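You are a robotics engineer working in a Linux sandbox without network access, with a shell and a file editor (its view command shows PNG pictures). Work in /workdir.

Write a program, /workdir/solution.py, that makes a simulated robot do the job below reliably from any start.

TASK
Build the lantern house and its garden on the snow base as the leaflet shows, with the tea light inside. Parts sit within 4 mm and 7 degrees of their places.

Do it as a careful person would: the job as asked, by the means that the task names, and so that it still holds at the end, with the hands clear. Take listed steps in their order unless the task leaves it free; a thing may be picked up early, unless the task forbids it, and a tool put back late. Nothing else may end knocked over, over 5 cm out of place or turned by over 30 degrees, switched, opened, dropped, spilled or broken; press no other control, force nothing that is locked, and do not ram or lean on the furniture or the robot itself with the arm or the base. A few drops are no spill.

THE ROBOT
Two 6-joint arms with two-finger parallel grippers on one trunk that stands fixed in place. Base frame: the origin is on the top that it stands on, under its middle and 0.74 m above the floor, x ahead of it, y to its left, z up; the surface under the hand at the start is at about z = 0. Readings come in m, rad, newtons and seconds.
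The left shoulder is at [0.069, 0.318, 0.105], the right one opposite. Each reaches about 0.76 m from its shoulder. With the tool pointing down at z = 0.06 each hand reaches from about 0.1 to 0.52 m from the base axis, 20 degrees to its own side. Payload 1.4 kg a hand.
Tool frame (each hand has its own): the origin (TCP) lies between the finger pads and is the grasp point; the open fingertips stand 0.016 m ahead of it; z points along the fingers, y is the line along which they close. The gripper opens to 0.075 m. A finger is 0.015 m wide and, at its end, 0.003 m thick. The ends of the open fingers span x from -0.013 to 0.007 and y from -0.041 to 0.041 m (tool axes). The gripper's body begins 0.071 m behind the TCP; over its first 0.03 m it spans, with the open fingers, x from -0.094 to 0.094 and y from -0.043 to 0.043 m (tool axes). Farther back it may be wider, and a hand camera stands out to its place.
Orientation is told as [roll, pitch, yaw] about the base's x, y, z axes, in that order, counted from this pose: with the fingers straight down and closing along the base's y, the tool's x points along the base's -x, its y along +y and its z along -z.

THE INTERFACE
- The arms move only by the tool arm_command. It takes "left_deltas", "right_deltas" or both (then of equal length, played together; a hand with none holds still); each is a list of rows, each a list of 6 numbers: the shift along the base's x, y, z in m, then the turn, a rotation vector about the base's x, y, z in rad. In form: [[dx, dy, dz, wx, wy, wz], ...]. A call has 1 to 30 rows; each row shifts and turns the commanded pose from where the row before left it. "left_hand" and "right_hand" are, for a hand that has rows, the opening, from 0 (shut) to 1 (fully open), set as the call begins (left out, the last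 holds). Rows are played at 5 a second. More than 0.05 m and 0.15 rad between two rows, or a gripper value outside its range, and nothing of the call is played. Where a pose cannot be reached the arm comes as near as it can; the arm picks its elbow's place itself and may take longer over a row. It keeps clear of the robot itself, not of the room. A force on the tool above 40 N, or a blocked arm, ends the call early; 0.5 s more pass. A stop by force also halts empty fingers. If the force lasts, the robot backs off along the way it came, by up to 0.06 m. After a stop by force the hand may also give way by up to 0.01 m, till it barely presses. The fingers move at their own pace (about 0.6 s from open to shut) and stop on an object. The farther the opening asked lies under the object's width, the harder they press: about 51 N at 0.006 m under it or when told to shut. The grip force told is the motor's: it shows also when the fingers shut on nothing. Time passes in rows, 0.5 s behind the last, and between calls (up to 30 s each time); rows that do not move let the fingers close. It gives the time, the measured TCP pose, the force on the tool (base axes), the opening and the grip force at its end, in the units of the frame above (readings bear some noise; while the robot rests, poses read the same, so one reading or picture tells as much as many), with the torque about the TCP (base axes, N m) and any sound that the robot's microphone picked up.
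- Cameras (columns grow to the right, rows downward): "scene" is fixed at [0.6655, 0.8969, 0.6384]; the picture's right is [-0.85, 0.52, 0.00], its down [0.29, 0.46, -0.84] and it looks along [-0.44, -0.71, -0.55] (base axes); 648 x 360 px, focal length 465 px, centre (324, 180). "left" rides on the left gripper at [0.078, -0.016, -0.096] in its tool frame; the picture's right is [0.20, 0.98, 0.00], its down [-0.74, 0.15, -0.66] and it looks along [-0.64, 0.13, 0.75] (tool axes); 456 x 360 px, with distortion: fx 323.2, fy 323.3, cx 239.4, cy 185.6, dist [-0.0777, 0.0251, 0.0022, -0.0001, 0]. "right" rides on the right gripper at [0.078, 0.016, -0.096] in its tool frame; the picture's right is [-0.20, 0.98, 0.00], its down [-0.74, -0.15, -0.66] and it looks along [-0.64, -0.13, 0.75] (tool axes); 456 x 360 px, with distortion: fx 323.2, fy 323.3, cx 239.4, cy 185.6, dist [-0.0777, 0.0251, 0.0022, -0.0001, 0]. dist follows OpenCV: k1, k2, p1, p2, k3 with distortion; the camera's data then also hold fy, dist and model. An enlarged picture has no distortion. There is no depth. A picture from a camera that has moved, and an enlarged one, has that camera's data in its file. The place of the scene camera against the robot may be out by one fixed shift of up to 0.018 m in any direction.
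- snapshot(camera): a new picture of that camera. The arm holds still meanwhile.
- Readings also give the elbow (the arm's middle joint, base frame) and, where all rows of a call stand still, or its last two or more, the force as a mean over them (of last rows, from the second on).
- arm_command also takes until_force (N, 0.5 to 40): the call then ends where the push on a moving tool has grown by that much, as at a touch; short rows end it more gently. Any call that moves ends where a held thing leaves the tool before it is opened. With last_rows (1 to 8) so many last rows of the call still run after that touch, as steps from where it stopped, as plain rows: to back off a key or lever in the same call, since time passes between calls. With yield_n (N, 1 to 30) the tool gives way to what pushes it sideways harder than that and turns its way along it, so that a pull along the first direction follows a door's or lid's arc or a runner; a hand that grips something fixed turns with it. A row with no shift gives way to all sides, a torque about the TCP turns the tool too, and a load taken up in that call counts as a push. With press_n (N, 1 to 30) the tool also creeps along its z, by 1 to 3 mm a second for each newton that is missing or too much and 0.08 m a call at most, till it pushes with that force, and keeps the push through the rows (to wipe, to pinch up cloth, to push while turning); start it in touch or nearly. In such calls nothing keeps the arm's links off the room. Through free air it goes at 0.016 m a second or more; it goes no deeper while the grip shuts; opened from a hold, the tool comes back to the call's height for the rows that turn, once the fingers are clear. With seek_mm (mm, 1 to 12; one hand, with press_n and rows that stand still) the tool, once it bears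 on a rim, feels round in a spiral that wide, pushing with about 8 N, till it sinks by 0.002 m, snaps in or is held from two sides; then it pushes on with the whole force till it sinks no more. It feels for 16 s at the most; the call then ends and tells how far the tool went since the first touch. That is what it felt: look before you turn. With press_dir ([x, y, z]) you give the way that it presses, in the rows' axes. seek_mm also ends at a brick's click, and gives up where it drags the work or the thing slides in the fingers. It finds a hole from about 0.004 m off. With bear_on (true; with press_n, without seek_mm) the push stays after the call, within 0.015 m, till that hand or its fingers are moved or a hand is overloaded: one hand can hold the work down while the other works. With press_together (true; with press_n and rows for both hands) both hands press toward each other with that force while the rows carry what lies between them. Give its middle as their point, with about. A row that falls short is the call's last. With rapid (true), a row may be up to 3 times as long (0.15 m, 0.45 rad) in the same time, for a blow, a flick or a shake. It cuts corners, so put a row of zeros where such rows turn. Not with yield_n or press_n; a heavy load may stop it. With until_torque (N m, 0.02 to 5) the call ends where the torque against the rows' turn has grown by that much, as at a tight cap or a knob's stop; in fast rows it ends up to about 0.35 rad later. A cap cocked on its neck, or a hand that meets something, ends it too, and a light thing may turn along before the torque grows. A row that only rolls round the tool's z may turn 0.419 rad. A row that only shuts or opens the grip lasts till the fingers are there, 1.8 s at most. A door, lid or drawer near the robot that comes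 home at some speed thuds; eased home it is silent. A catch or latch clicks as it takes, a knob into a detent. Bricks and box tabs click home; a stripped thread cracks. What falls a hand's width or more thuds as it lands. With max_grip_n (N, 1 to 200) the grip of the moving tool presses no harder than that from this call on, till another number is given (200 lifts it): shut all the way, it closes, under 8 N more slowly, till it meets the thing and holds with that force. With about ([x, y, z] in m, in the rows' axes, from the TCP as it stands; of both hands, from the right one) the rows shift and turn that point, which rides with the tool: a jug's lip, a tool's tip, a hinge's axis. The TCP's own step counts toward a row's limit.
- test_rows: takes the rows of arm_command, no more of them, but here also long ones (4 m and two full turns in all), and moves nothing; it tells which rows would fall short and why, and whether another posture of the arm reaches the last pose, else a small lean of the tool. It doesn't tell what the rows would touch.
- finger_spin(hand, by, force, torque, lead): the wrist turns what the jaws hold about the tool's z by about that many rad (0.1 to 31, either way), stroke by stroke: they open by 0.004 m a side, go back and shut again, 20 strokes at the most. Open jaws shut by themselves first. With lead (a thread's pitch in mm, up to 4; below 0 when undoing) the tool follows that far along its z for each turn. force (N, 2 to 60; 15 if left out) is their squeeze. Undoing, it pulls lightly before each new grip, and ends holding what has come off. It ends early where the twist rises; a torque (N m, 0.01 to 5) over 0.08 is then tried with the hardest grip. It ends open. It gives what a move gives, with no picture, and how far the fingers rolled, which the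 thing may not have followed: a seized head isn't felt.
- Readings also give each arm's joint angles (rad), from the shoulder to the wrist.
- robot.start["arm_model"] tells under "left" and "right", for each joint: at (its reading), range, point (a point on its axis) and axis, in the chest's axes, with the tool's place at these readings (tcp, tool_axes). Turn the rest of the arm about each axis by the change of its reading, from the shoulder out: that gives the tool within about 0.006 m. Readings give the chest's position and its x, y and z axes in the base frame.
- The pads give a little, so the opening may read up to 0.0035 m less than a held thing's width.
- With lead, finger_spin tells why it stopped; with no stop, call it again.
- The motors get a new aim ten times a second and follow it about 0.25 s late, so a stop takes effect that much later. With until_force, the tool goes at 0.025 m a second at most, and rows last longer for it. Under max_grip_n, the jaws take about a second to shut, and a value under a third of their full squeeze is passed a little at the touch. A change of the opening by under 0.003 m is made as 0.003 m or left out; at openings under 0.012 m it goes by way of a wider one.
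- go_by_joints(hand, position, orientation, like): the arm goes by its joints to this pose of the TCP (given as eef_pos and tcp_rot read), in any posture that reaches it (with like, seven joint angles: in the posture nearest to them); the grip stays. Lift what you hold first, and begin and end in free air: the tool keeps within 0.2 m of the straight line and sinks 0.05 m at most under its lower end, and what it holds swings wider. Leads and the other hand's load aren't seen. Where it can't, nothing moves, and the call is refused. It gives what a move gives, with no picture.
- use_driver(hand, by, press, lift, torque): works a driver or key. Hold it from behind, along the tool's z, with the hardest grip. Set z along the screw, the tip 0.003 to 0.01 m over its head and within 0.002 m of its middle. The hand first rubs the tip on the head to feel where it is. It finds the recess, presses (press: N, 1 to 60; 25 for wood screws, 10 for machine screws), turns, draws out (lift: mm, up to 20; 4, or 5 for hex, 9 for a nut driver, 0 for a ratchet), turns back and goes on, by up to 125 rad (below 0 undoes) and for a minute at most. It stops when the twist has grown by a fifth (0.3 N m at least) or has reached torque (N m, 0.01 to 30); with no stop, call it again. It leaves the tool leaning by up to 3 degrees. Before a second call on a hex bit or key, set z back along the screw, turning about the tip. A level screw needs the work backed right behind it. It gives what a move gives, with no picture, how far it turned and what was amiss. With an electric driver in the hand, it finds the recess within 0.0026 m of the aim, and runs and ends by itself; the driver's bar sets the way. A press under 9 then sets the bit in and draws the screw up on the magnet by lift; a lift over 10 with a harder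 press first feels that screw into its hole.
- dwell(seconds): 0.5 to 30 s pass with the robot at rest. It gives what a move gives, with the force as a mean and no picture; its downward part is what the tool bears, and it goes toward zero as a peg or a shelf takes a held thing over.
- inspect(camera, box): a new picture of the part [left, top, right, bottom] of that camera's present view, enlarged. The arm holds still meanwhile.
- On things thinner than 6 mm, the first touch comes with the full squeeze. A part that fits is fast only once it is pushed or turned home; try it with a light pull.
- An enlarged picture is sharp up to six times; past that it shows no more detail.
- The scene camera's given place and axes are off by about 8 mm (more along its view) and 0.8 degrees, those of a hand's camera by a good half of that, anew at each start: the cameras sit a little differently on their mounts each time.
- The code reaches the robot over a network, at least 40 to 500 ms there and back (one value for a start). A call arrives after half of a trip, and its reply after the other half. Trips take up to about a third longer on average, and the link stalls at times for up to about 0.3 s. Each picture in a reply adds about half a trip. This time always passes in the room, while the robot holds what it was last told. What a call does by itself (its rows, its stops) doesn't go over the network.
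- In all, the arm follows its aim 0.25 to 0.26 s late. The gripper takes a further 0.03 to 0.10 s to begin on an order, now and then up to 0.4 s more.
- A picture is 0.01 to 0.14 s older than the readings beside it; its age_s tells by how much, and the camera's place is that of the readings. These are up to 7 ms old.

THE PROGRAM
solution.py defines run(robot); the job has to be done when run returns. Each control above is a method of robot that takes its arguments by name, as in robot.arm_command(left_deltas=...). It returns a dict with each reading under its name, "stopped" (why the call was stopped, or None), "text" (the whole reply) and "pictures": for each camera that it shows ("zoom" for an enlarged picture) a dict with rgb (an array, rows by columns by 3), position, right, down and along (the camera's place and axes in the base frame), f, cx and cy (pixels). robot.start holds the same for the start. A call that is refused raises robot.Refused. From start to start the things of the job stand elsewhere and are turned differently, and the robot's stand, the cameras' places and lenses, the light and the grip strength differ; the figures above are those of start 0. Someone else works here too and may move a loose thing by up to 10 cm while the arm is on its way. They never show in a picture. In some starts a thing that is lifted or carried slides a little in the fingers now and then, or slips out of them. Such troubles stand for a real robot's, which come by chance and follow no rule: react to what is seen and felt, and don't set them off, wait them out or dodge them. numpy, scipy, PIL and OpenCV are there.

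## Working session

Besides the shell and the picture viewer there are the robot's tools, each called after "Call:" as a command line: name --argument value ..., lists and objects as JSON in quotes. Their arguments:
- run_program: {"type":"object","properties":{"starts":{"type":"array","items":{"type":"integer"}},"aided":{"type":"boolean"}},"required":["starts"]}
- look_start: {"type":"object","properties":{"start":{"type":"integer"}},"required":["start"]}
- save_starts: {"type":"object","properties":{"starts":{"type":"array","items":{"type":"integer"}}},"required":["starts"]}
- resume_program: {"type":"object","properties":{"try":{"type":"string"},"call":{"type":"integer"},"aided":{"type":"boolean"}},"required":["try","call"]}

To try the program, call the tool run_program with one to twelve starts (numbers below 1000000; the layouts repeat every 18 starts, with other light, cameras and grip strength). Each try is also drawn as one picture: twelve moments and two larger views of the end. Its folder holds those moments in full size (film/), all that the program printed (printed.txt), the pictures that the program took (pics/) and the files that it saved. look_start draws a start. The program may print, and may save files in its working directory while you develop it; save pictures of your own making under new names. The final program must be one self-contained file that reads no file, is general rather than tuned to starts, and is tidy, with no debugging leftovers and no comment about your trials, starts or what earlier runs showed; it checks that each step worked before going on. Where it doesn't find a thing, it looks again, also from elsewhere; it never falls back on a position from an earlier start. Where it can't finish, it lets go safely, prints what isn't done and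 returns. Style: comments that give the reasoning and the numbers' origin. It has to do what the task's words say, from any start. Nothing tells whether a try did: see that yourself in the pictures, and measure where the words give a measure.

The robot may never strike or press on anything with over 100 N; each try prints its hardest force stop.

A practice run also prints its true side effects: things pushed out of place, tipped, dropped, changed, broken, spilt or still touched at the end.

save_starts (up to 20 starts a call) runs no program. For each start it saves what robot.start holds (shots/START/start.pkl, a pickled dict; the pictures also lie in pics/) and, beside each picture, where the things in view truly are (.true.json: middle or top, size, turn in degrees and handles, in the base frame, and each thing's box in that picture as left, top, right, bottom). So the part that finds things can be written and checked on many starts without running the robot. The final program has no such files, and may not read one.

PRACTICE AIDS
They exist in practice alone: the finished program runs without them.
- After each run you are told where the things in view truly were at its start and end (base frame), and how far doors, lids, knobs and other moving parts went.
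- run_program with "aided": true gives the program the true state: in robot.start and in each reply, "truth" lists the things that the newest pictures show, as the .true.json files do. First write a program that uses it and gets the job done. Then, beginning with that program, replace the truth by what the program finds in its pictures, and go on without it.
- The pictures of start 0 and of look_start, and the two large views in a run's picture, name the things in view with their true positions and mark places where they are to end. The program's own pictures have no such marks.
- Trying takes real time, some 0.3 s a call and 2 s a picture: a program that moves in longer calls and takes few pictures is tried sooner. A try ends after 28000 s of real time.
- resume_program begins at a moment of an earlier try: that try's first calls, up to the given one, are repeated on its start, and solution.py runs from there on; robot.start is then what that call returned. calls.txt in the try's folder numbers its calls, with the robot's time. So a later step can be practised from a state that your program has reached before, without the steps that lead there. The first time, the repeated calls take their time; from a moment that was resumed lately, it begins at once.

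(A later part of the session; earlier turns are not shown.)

View /tmp/m0.png

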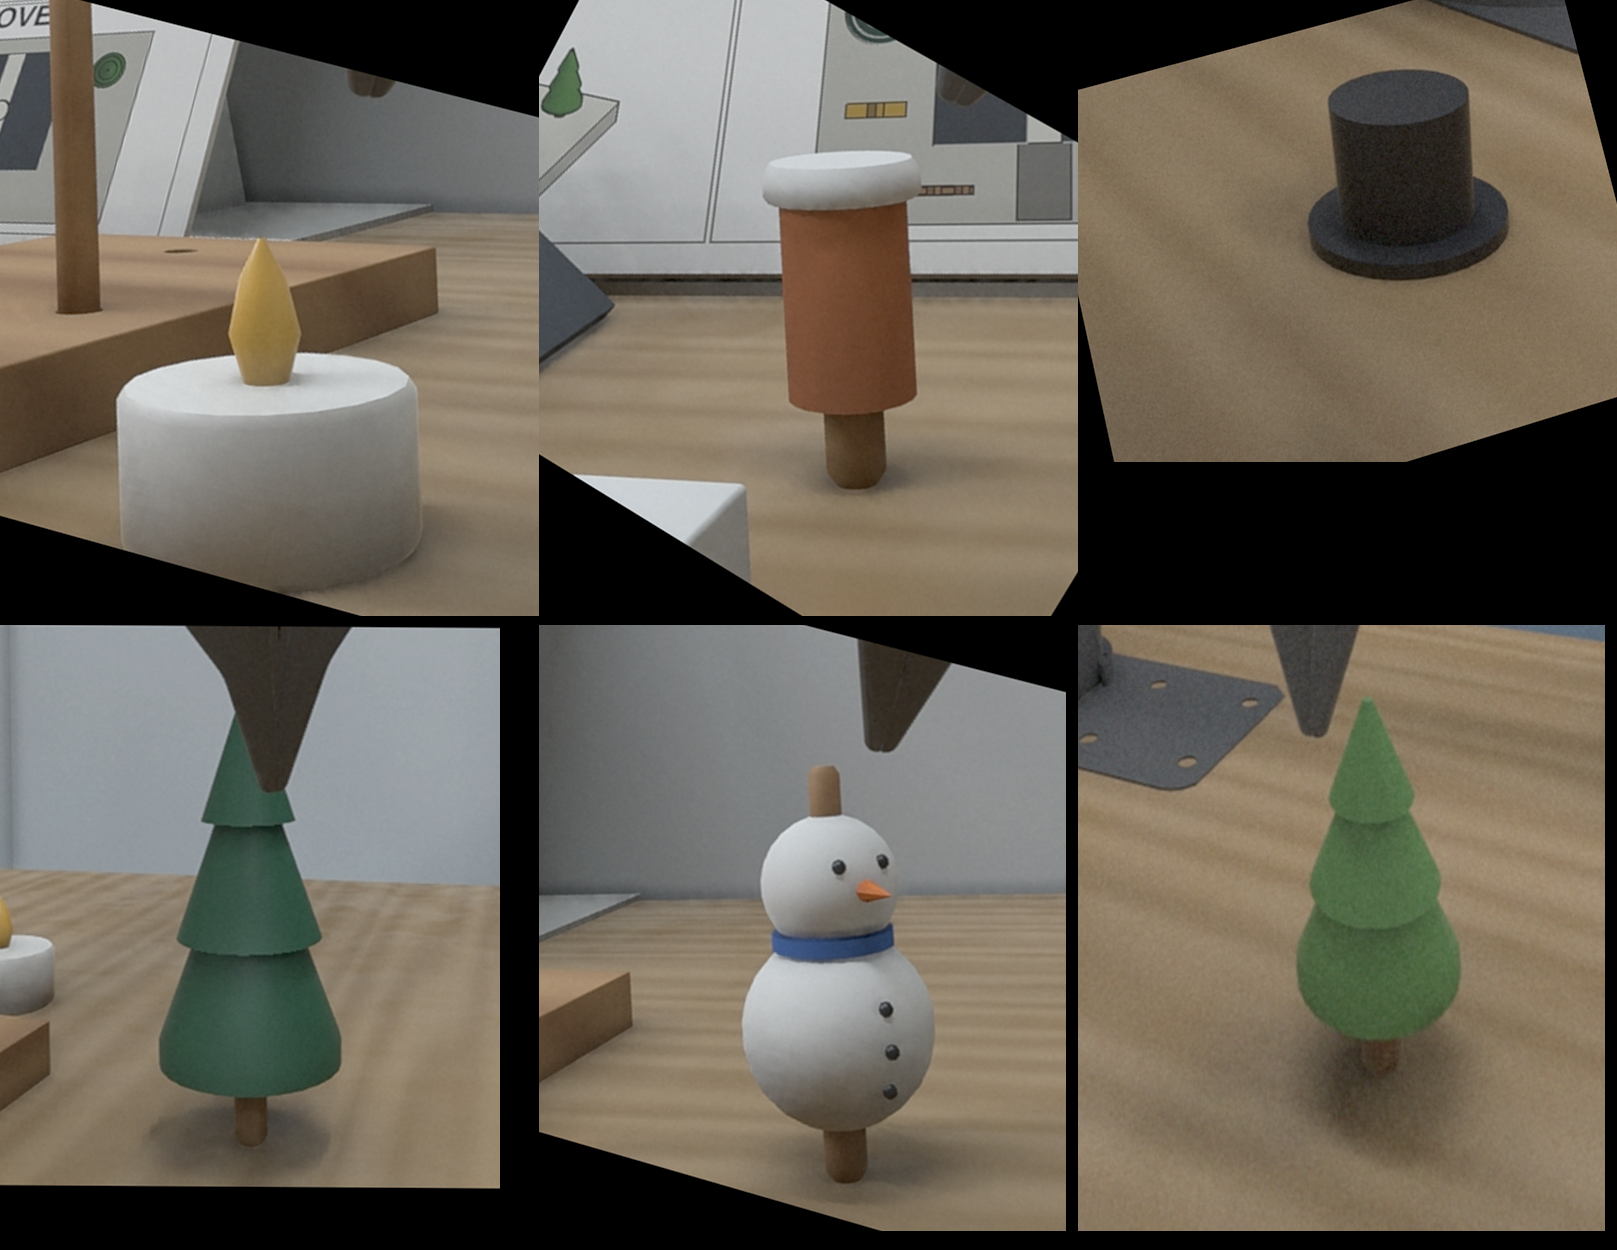

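View /tmp/m1.png

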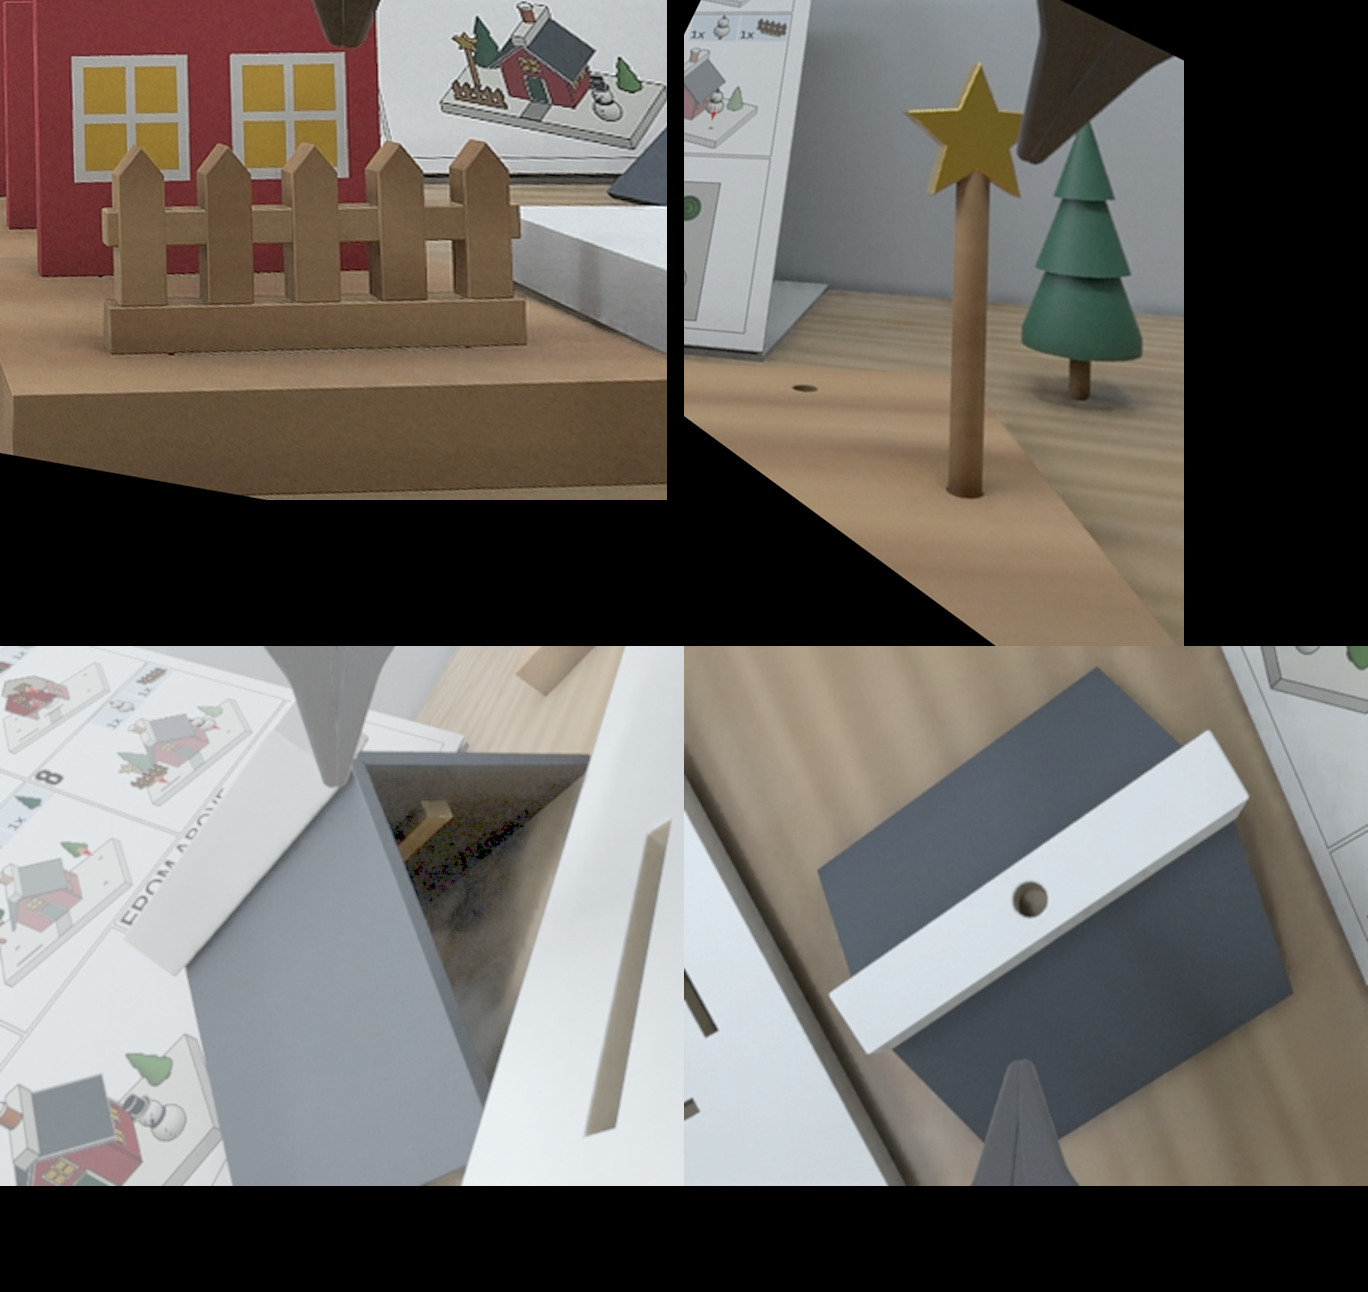

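```bash
cd /workdir && ls -la . src dev runs && wc -l src/*.py dev/*.py
```

```text
.:
total 56
drwxr-xr-x  8 agent agent  4096 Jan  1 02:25 .
drwxr-xr-x 22 root  root   4096 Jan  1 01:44 ..
drwxr-xr-x  2 agent agent  4096 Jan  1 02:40 dev
drwxr-xr-x  2 agent agent  4096 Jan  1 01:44 pics
drwxr-xr-x 13 agent agent  4096 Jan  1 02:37 runs
drwxr-xr-x 20 agent agent  4096 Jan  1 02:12 shots
-rw-r--r--  1 agent agent 18744 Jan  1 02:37 solution.py
drwxr-xr-x  2 agent agent  4096 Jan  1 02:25 src
drwxr-xr-x  3 agent agent  4096 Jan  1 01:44 start0

dev:
total 72
drwxr-xr-x 2 agent agent 4096 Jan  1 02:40 .
drwxr-xr-x 8 agent agent 4096 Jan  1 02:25 ..
-rw-r--r-- 1 agent agent  988 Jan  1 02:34 a3.py
-rw-r--r-- 1 agent agent 2833 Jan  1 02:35 a4.py
-rw-r--r-- 1 agent agent 1942 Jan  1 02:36 a5.py
-rw-r--r-- 1 agent agent 1306 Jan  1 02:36 a6.py
-rw-r--r-- 1 agent agent 1030 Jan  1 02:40 a7.py
-rw-r--r-- 1 agent agent 3646 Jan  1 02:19 core0.py
-rw-r--r-- 1 agent agent  941 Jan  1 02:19 e1.py
-rw-r--r-- 1 agent agent  904 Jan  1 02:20 e2.py
-rw-r--r-- 1 agent agent 1467 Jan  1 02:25 e3.py
-rw-r--r-- 1 agent agent 2316 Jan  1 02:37 e4.py
-rw-r--r-- 1 agent agent 3828 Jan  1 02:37 exp_common.py
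-rw-r--r-- 1 agent agent 1133 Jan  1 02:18 kin0.py
-rw-r--r-- 1 agent agent 1240 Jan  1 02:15 leaf.py
-rw-r--r-- 1 agent agent  340 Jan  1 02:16 parts.py
-rw-r--r-- 1 agent agent  573 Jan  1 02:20 v.py
-rw-r--r-- 1 agent agent 3667 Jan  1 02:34 xlib.py

runs:
total 52
drwxr-xr-x 13 agent agent 4096 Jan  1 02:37 .
drwxr-xr-x  8 agent agent 4096 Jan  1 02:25 ..
drwxr-xr-x  4 agent agent 4096 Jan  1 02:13 002_start0
drwxr-xr-x  4 agent agent 4096 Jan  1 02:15 003_start11
drwxr-xr-x  4 agent agent 4096 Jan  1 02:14 003_start12
drwxr-xr-x  4 agent agent 4096 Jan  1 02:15 003_start26
drwxr-xr-x  4 agent agent 4096 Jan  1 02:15 003_start8
drwxr-xr-x  4 agent agent 4096 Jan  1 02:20 004_start2
drwxr-xr-x  4 agent agent 4096 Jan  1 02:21 005_start13
drwxr-xr-x  4 agent agent 4096 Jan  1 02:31 006_start15
drwxr-xr-x  4 agent agent 4096 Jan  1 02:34 006_start17
drwxr-xr-x  4 agent agent 4096 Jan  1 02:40 007_start14
drwxr-xr-x  4 agent agent 4096 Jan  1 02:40 007_start8

src:
total 24
drwxr-xr-x 2 agent agent 4096 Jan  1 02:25 .
drwxr-xr-x 8 agent agent 4096 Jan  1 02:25 ..
-rw-r--r-- 1 agent agent 2724 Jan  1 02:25 a_geom.py
-rw-r--r-- 1 agent agent 2774 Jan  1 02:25 b_kin.py
-rw-r--r-- 1 agent agent 7102 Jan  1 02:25 c_solid.py
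  100 src/a_geom.py
   60 src/b_kin.py
  142 src/c_solid.py
   17 dev/a3.py
   35 dev/a4.py
   27 dev/a5.py
   19 dev/a6.py
   11 dev/a7.py
   74 dev/core0.py
   17 dev/e1.py
   20 dev/e2.py
   25 dev/e3.py
   39 dev/e4.py
   75 dev/exp_common.py
   22 dev/kin0.py
   22 dev/leaf.py
    6 dev/parts.py
   10 dev/v.py
   63 dev/xlib.py
  784 total
```

```bash
cd /workdir && cat src/a_geom.py src/b_kin.py
```

```text
import numpy as np
import cv2
from scipy.spatial.transform import Rotation

MM = 0.001
DEG = np.pi / 180
EX, EY, EZ = np.eye(3)


# ---------------------------------------------------------------- geometry

def rot(vector):
    return Rotation.from_rotvec(vector).as_matrix()


def rotvec(matrix):
    return Rotation.from_matrix(matrix).as_rotvec()


def pose(R=None, p=None):
    """4 x 4 pose(s) from rotation(s) and place(s)."""
    R = np.eye(3) if R is None else np.asarray(R, float)
    p = np.zeros(3) if p is None else np.asarray(p, float)
    T = np.zeros(np.broadcast_shapes(R.shape[:-2], p.shape[:-1]) + (4, 4))
    T[..., :3, :3], T[..., :3, 3], T[..., 3, 3] = R, p, 1
    return T


def turn(axis, angle):
    """Pose(s) turned about coordinate axis 0, 1 or 2."""
    c, s = np.cos(angle), np.sin(angle)
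    T = np.zeros(np.shape(angle) + (4, 4))
    i, j = (axis + 1) % 3, (axis + 2) % 3
    T[..., axis, axis] = T[..., 3, 3] = 1
    T[..., i, i], T[..., i, j], T[..., j, i], T[..., j, j] = c, -s, s, c
    return T


def shift(x=0.0, y=0.0, z=0.0):
    return pose(p=np.stack(np.broadcast_arrays(x, y, z), -1))


def standing(x, y, z=0.0, yaw=0.0):
    return shift(x, y, z) @ turn(2, yaw)


def inv(T):
    Rt = np.swapaxes(T[..., :3, :3], -1, -2)
    return pose(Rt, -(Rt @ T[..., :3, 3:])[..., 0])


def apply(T, points):
    """Points (n x 3) carried by one pose, or by each of a stack of poses."""
    return points @ np.swapaxes(T[..., :3, :3], -1, -2) + T[..., None, :3, 3]


def place_of(T):
    return T[..., :3, 3]


def yaw_of(T):
    return np.arctan2(T[..., 1, 0], T[..., 0, 0])


def tilt_of(T):
    return np.arccos(np.clip(T[..., 2, 2], -1, 1))


def norm(v):
    return np.sqrt((np.asarray(v) ** 2).sum(-1))


def unit(v):
    return v / np.maximum(norm(v), 1e-12)[..., None]


def wrap(angle):
    return (angle + np.pi) % (2 * np.pi) - np.pi


def step_between(A, B):
    """Shift and turn (base axes) that lead from pose A to pose B: a row of arm_command."""
    return np.concatenate([place_of(B) - place_of(A), rotvec(B[..., :3, :3] @ np.swapaxes(A[..., :3, :3], -1, -2))], -1)


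def stepped(T, step):
    step = np.asarray(step, float)
    return pose(rot(step[..., 3:]) @ T[..., :3, :3], place_of(T) + step[..., :3])


def line(A, B, length, angle):
    """Poses from just after A up to B, at most `length` and `angle` apart."""
    step = step_between(A, B)
    n = int(max(1, np.ceil(max(norm(step[:3]) / length, norm(step[3:]) / angle) - 1e-6)))
    return stepped(A, np.arange(1, n + 1)[:, None] / n * step)


def combinations(*axes):
    """Every combination of the given values, one flat array for each axis."""
    return [a.ravel() for a in np.meshgrid(*axes, indexing="ij")]


# ---------------------------------------------------------------- the arms
# Link lengths and joint ranges are those of robot.start["arm_model"], brought to the upright posture.

HANDS = ("left", "right")
SIDE = {"left": 1, "right": -1}
UPPER_ARM, FOREARM, WRIST_DROP = 0.264, (0.245, 0.06), 0.074
SHOULDER_OFFSET = 0.02
WRIST_TO_TCP = np.array([-0.044, 0.0, -0.1663])
JOINT_LOW = np.array([-2.583, -1.536, 0.035, -1.536, 0.035, -2.059])
JOINT_HIGH = np.array([3.019, 2.059, 3.054, 1.536, 3.107, 2.059])
FINGERS_DOWN = pose(np.diag([-1.0, 1.0, -1.0]))
FULL_GAP = 0.075


def arm_foot(hand):
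    return np.array([0.06, 0.3 * SIDE[hand], 0.105])


def link_frames(hand, q):
    """Frames of upper arm, forearm, wrist link and tool for joint angles q (... x 6)."""
    s = -SIDE[hand]                                      # the left arm counts three joints the other way
    upper = pose(p=arm_foot(hand)) @ turn(2, s * q[..., 0]) @ shift(x=SHOULDER_OFFSET) @ turn(1, q[..., 1])
    fore = upper @ shift(z=UPPER_ARM) @ turn(1, q[..., 2] - np.pi / 2)
    wrist = fore @ shift(FOREARM[0], 0, FOREARM[1]) @ turn(1, q[..., 3] - np.pi / 2) @ shift(z=-WRIST_DROP)
    tool = (wrist @ turn(0, -s * (q[..., 4] - np.pi / 2)) @ turn(2, -s * q[..., 5])
            @ pose(p=WRIST_TO_TCP) @ FINGERS_DOWN)
    return upper, fore, wrist, tool


def forward(hand, q):
    return link_frames(hand, q)[-1]


def inverse(hand, T):
    """Joint angles for tool pose(s) T, and how far (rad) they stay from the ends of their ranges."""
    s = -SIDE[hand]
    R = (T @ FINGERS_DOWN)[..., :3, :3]
    w = place_of(T) - R @ WRIST_TO_TCP - arm_foot(hand)
    swing = np.arctan2(w[..., 1], w[..., 0])
    M = turn(2, -swing)[..., :3, :3] @ R
    pitch = np.arctan2(M[..., 0, 2], M[..., 2, 2])
    side = -np.arcsin(np.clip(M[..., 1, 2], -1, 1))
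    roll = np.arctan2(M[..., 1, 0], M[..., 1, 1])
    x = np.hypot(w[..., 0], w[..., 1]) - SHOULDER_OFFSET + WRIST_DROP * np.sin(pitch)
    z = w[..., 2] + WRIST_DROP * np.cos(pitch)
    fore = np.hypot(*FOREARM)
    cos_bend = (x * x + z * z - UPPER_ARM ** 2 - fore ** 2) / (2 * UPPER_ARM * fore)
    bend = np.arccos(np.clip(cos_bend, -1, 1))
    q2 = np.arctan2(x, z) - np.arctan2(fore * np.sin(bend), UPPER_ARM + fore * np.cos(bend))
    q3 = bend + np.arctan2(FOREARM[1], FOREARM[0])
    q = np.stack([s * swing, q2, q3, wrap(pitch - q2 - q3 + np.pi), np.pi / 2 - s * side, -s * roll], -1)
    return q, np.where(np.abs(cos_bend) < 1, joint_room(q), -1.0)


def joint_room(q):
    """Distance from the joints' ends; a nearly straight elbow and a wrist near its singular pose count as ends."""
    room = np.minimum(q - JOINT_LOW, JOINT_HIGH - q)
    return np.minimum(room.min(-1), np.minimum(q[..., 2] - 0.50, 1.1 - np.abs(q[..., 4] - np.pi / 2)))
```

```bash
cd /workdir && cat src/c_solid.py dev/exp_common.py
```

```text
# ---------------------------------------------------------------- solids

class Solid:
    """A flat outline (mm) made solid: extruded along y (outline in x, z) or, with no thickness, turned about z."""
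    CELL, BORDER = 0.5 * MM, 0.03

    def __init__(self, outline, thickness=None, at=None, paint=None):
        self.outline = np.array(outline, float) * MM
        self.half = None if thickness is None else thickness * MM / 2
        self.at = np.eye(4) if at is None else at
        self.paint = paint
        full = self.outline if self.half else np.vstack([self.outline, self.outline[::-1] * [-1, 1]])
        self.low, self.high = full.min(0) - self.BORDER, full.max(0) + self.BORDER
        self.cell = max(self.CELL, (self.high - self.low).max() / 400)
        size = np.ceil((self.high - self.low) / self.cell).astype(int) + 1
        mask = np.zeros(size[::-1], np.uint8)
        cv2.fillPoly(mask, [np.round((full - self.low) / self.cell * 16).astype(np.int32)], 1, shift=4)
        outside, inside = (cv2.distanceTransform(m, cv2.DIST_L2, cv2.DIST_MASK_PRECISE) for m in (1 - mask, mask))
        self.table = np.where(mask, 1 - inside, outside) * self.cell

    def distance(self, points):
        """Signed distance of points given in the solid's own frame."""
        u = points[..., 0] if self.half else np.hypot(points[..., 0], points[..., 1])
        v = points[..., 2]
        uc, vc = np.clip(u, self.low[0], self.high[0]), np.clip(v, self.low[1], self.high[1])
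        d = self.table[((vc - self.low[1]) / self.cell + 0.5).astype(int), ((uc - self.low[0]) / self.cell + 0.5).astype(int)]
        d = d + 0.8 * np.hypot(u - uc, v - vc)
        if not self.half:
            return d
        e = np.abs(points[..., 1]) - self.half
        return np.minimum(np.maximum(d, e), 0) + np.hypot(np.maximum(d, 0), np.maximum(e, 0))

    def skin(self, spacing):
        """Points on the surface, in the frame of the thing that the solid belongs to."""
        rim = along(self.outline, spacing, closed=bool(self.half))[0]
        if self.half:
            grid = np.stack(combinations(*(np.arange(a + spacing / 2, b, spacing * 1.5)
                                           for a, b in zip(rim.min(0), rim.max(0)))), -1)
            grid = grid[self.distance(np.insert(grid, 1, 0, 1)) < 0]
            layers = np.linspace(-self.half, self.half, 2 + int(2 * self.half / spacing))
            points = [np.insert(rim, 1, y, 1) for y in layers] + [np.insert(grid, 1, y, 1) for y in layers[[0, -1]]]
        else:
            points = [circle(r, max(1, int(np.ceil(2 * np.pi * r / spacing))))[0] + z * EZ for r, z in rim]
        return apply(self.at, np.vstack(points))


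def along(corners, spacing, closed=True, centred=False):
    """Points along a polygon, and the direction of its side at each."""
    ends = np.roll(corners, -1, 0) if closed else corners[1:]
    points, directions = [], []
    for a, b in zip(corners, ends):
        n = max(1, int(round(norm(b - a) / spacing)))
        points.append(a + ((np.arange(n) + 0.5 * centred) / n)[:, None] * (b - a))
        directions.append(np.tile(unit(b - a), (n, 1)))
    if not (closed or centred):
        points.append(corners[-1:])
        directions.append(directions[-1][:1])
    return np.vstack(points), np.vstack(directions)


def circle(radius, count):
    """Points on a circle about z, and the outward direction at each."""
    a = np.arange(count) * 2 * np.pi / count
    outward = np.stack([np.cos(a), np.sin(a), 0 * a], -1)
    return radius * outward, outward


def rectangle(x0, x1, z0, z1):
    return [(x0, z0), (x1, z0), (x1, z1), (x0, z1)]


def block(length, width, height, paint=None):
    return Solid(rectangle(-length / 2, length / 2, 0, height), width, paint=paint)


def rod(radius, z0, z1, paint=None, at=None):
    return Solid([(0, z0), (radius, z0), (radius, z1), (0, z1)], paint=paint, at=at)


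class Body:
    """The shape of a thing: solids in one frame."""

    def __init__(self, *solids):
        self.solids = solids
        self.skin = np.vstack([s.skin(max(6 * MM, (s.high - s.low).max() / 22)) for s in solids])
        self.middle = (self.skin.min(0) + self.skin.max(0)) / 2
        self.radius = norm(self.skin - self.middle).max()

    def distance(self, points):
        return np.min([s.distance(apply(inv(s.at), points)) for s in self.solids], 0)


def finger_balls():
    """Balls (x, y, z, radius) that fill the finger at +y when shut; outline measured in side views of the gripper."""
    balls = []
    for z in np.array([14, 8, 1, -7, -16, -26, -37, -49, -61]) * MM:
        radius = np.interp(z, [-0.055, -0.04, -0.02, 0, 0.016], [0.028, 0.02, 0.011, 0.006, 0.003]) / 2
        far = np.interp(z - radius / 2, [-0.058, -0.05, -0.038, 0.016], [-0.093, -0.078, -0.056, -0.005])
        count = int(np.ceil((0.006 - far - 2 * radius) / max(0.006, 1.3 * radius))) + 1
        balls += [(x, radius, z, radius) for x in np.linspace(far + radius, 0.006 - radius, count)]
    return np.array(balls)


FINGER_BALLS = finger_balls()
PALM_BALLS = np.array([(x, y, -0.082, 0.012) for x in np.linspace(-0.083, -0.007, 5) for y in np.linspace(-0.034, 0.034, 5)]
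                      + [(-0.044, 0, z, 0.032) for z in (-0.112, -0.14, -0.17)] + [(-0.083, 0, -0.1, 0.018)])
# The balls of the links, in the frames of link_frames.
LINK_BALLS = (np.array([(0, 0, z, 0.045) for z in np.linspace(0.05, UPPER_ARM, 5)]),
              np.array([(x, 0, 0.06, 0.045) for x in np.linspace(0.03, FOREARM[0], 6)]),
              np.array([(0, 0, 0.035, 0.04), (0.045, 0, 0, 0.04), (0.045, 0, 0.035, 0.035)]))


def tool_balls(hand, gap):
    """Balls that fill the gripper with its fingers `gap` apart, and the camera on its stalk (tool frame)."""
    finger = FINGER_BALLS + [0, gap / 2, 0, 0]
    stalk = np.linspace([-0.01, 0, -0.12, 0.008], [0.065, -0.014 * SIDE[hand], -0.11, 0.008], 7)
    camera = [(0.083, -0.017 * SIDE[hand], -0.105, 0.018)]
    return np.vstack([finger, finger * [1, -1, 1, 1], PALM_BALLS, stalk, camera])


def arm_balls(hand, q, in_tool):
    """Centres (... x n x 3) and radii of the balls of a whole arm."""
    groups = LINK_BALLS + (in_tool,)
    centres = [apply(T, balls[:, :3]) for T, balls in zip(link_frames(hand, q), groups)]
    return np.concatenate(centres, -2), np.concatenate([balls[:, 3] for balls in groups])


def clearance(centres, radii, obstacles, enough=0.04):
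    """Least gap between each set of balls (k x n x 3) and the obstacles (body, pose, extra margin), up to `enough`."""
    gaps = np.full(centres.shape[:2], float(enough))
    flat = centres.reshape(-1, 3)
    all_radii = np.tile(radii, len(centres))
    squares = (flat ** 2).sum(-1)
    for body, T, margin in obstacles:
        middle = apply(T, body.middle[None])[0]
        near = np.nonzero(squares - 2 * flat @ middle + middle @ middle < (body.radius + margin + enough + all_radii) ** 2)[0]
        if len(near):
            d = body.distance(apply(inv(T), flat[near])) - all_radii[near] - margin
            gaps.flat[near] = np.minimum(gaps.flat[near], d)
    return gaps.min(1)
import pickle, time
np.set_printoptions(precision=4,suppress=True,linewidth=170)
def read_T(r,h): return pose(Rotation.from_euler('xyz',r[h+'_tcp_rot']).as_matrix(),r[h+'_eef_pos'])@FINGERS_DOWN
def read_q(r,h): return np.delete(np.array(r[h+'_joint angles']),2)
def cam_T(p): return pose(np.stack([p['right'],p['down'],p['along']],1),p['position'])
def truth_boxes(tr):
    out=[]
    for x in tr:
        sx,sy,sz=np.array(x['size'])*1000
        if x['tilt']>45: sx=sy=sz;sz=40
        out.append((block(sx,sy,sz),standing(x['centre'][0],x['centre'][1],x['foot_top_z'][0],x['yaw']*DEG),0))
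    return out
POLE=[(Body(rod(50,0,90)),shift(),0),(Body(rod(45,0,700)),shift(0,0,0.06)@turn(1,-0.29),0)]
class XArm:
    def __init__(s,robot,h,obs):
        s.robot=robot;s.h=h;s.r=robot.start;s.cmd=read_T(s.r,h);s.obs=obs;s.gap=0.075
        s.mount=inv(s.cmd)@cam_T(s.r['pictures'][h])
    @property
    def T(s): return read_T(s.r,s.h)
    @property
    def q(s): return read_q(s.r,s.h)
    def send(s,Ts,**kw):
        for i in range(0,len(Ts),30):
            rows=[]
            for T in Ts[i:i+30]:
                rows.append(step_between(s.cmd,T).tolist());s.cmd=T
            s.r=s.robot.arm_command(**{s.h+'_deltas':rows},**kw)
            if s.r['stopped'] or 'out of reach' in s.r['text']: print('STOP',s.r['stopped'],[l for l in s.r['text'].split('\n') if 'reach' in l]);s.cmd=s.T;return None
        return s.r
    def clear(s,q):
        c,r=arm_balls(s.h,np.atleast_2d(q),tool_balls(s.h,s.gap))
        own=(np.hypot(*(c[:,14:,:2]-arm_foot(s.h)[:2]).transpose(2,0,1))-r[14:]-0.07).min(1)
        return np.minimum(np.minimum(clearance(c,r,s.obs,0.06),own),(c[...,2]-r).min(1))
    def line(s,T,step=0.02,rs=0.1,hold=0,**kw): return s.send(list(line(s.cmd,T,step,rs))+[T]*hold,**kw)
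    def goto(s,T,hold=2,margin=0.025,**kw):
        q0=inverse(s.h,s.cmd)[0];q1=inverse(s.h,T)[0]
        m=min(margin,s.clear(q0)[0]-0.002,s.clear(q1)[0]-0.002)
        rng=np.random.default_rng(0)
        cands=[[q0,q1]]
        for k in range(300):
            up=np.array([0,-0.3,-0.1,-0.3,0,0])
            a=q0+up*rng.uniform(0,2)+rng.normal(0,0.002*k,6);b=q1+up*rng.uniform(0,2)+rng.normal(0,0.002*k,6)
            cands.append([q0,a,b,q1])
        for c in cands:
            Q=np.vstack([np.linspace(a,b,30) for a,b in zip(c,c[1:])])
            if joint_room(Q).min()>0 and s.clear(Q).min()>m: break
        else: print('no path');return None
        Ts=[]
        for a,b in zip(c,c[1:]):
            n=1
            while True:
                t=forward(s.h,np.linspace(a,b,n+1));D=step_between(t[:-1],t[1:])
                if norm(D[:,:3]).max()<0.035 and norm(D[:,3:]).max()<0.13:break
                n+=1
            Ts+=list(t[1:])
        return s.send(Ts+[T]*hold,**kw)
    def view_poses(s,P,dist,elev,azs=np.arange(0,360,15),rolls=np.arange(0,360,15),off=20,margin=0.03):
        az,ro=combinations(np.array(azs)*DEG,np.array(rolls)*DEG)
        C=pose(p=P)@turn(2,az)@turn(1,np.pi/2+elev*DEG+0*az)@turn(2,ro)@shift(z=-dist)@turn(0,-off*DEG)
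        T=C@inv(s.mount);q,room=inverse(s.h,T);T,q=T[room>0.1],q[room>0.1]
        if not len(T): return T,q
        k=s.clear(q)>margin
        return T[k],q[k]
def proj(p,P):
    d=np.asarray(P)-p['position']; z=d@p['along']
    x=(d@p['right'])/z;y=(d@p['down'])/z
    if p.get('dist') is not None:
        k1,k2,p1,p2,_=p['dist'];r2=x*x+y*y;g=1+k1*r2+k2*r2*r2
        x,y=x*g+2*p1*x*y+p2*(r2+2*x*x),y*g+p1*(r2+2*y*y)+2*p2*x*y
    return np.stack([p['cx']+p['f']*x,p['cy']+p.get('fy',p['f'])*y],-1)
def leaf_for(tr):
    b=[x for x in tr if x['name']=='snow base'][0]
    if not any('leaflet' in x['name'] for x in tr):
        tr=tr+[dict(name='leaflet',centre=[0.645,b['centre'][1],0.133],size=[0.42,0.193,0.265],yaw=-90,tilt=0,foot_top_z=[0,.265])]
    return tr
```

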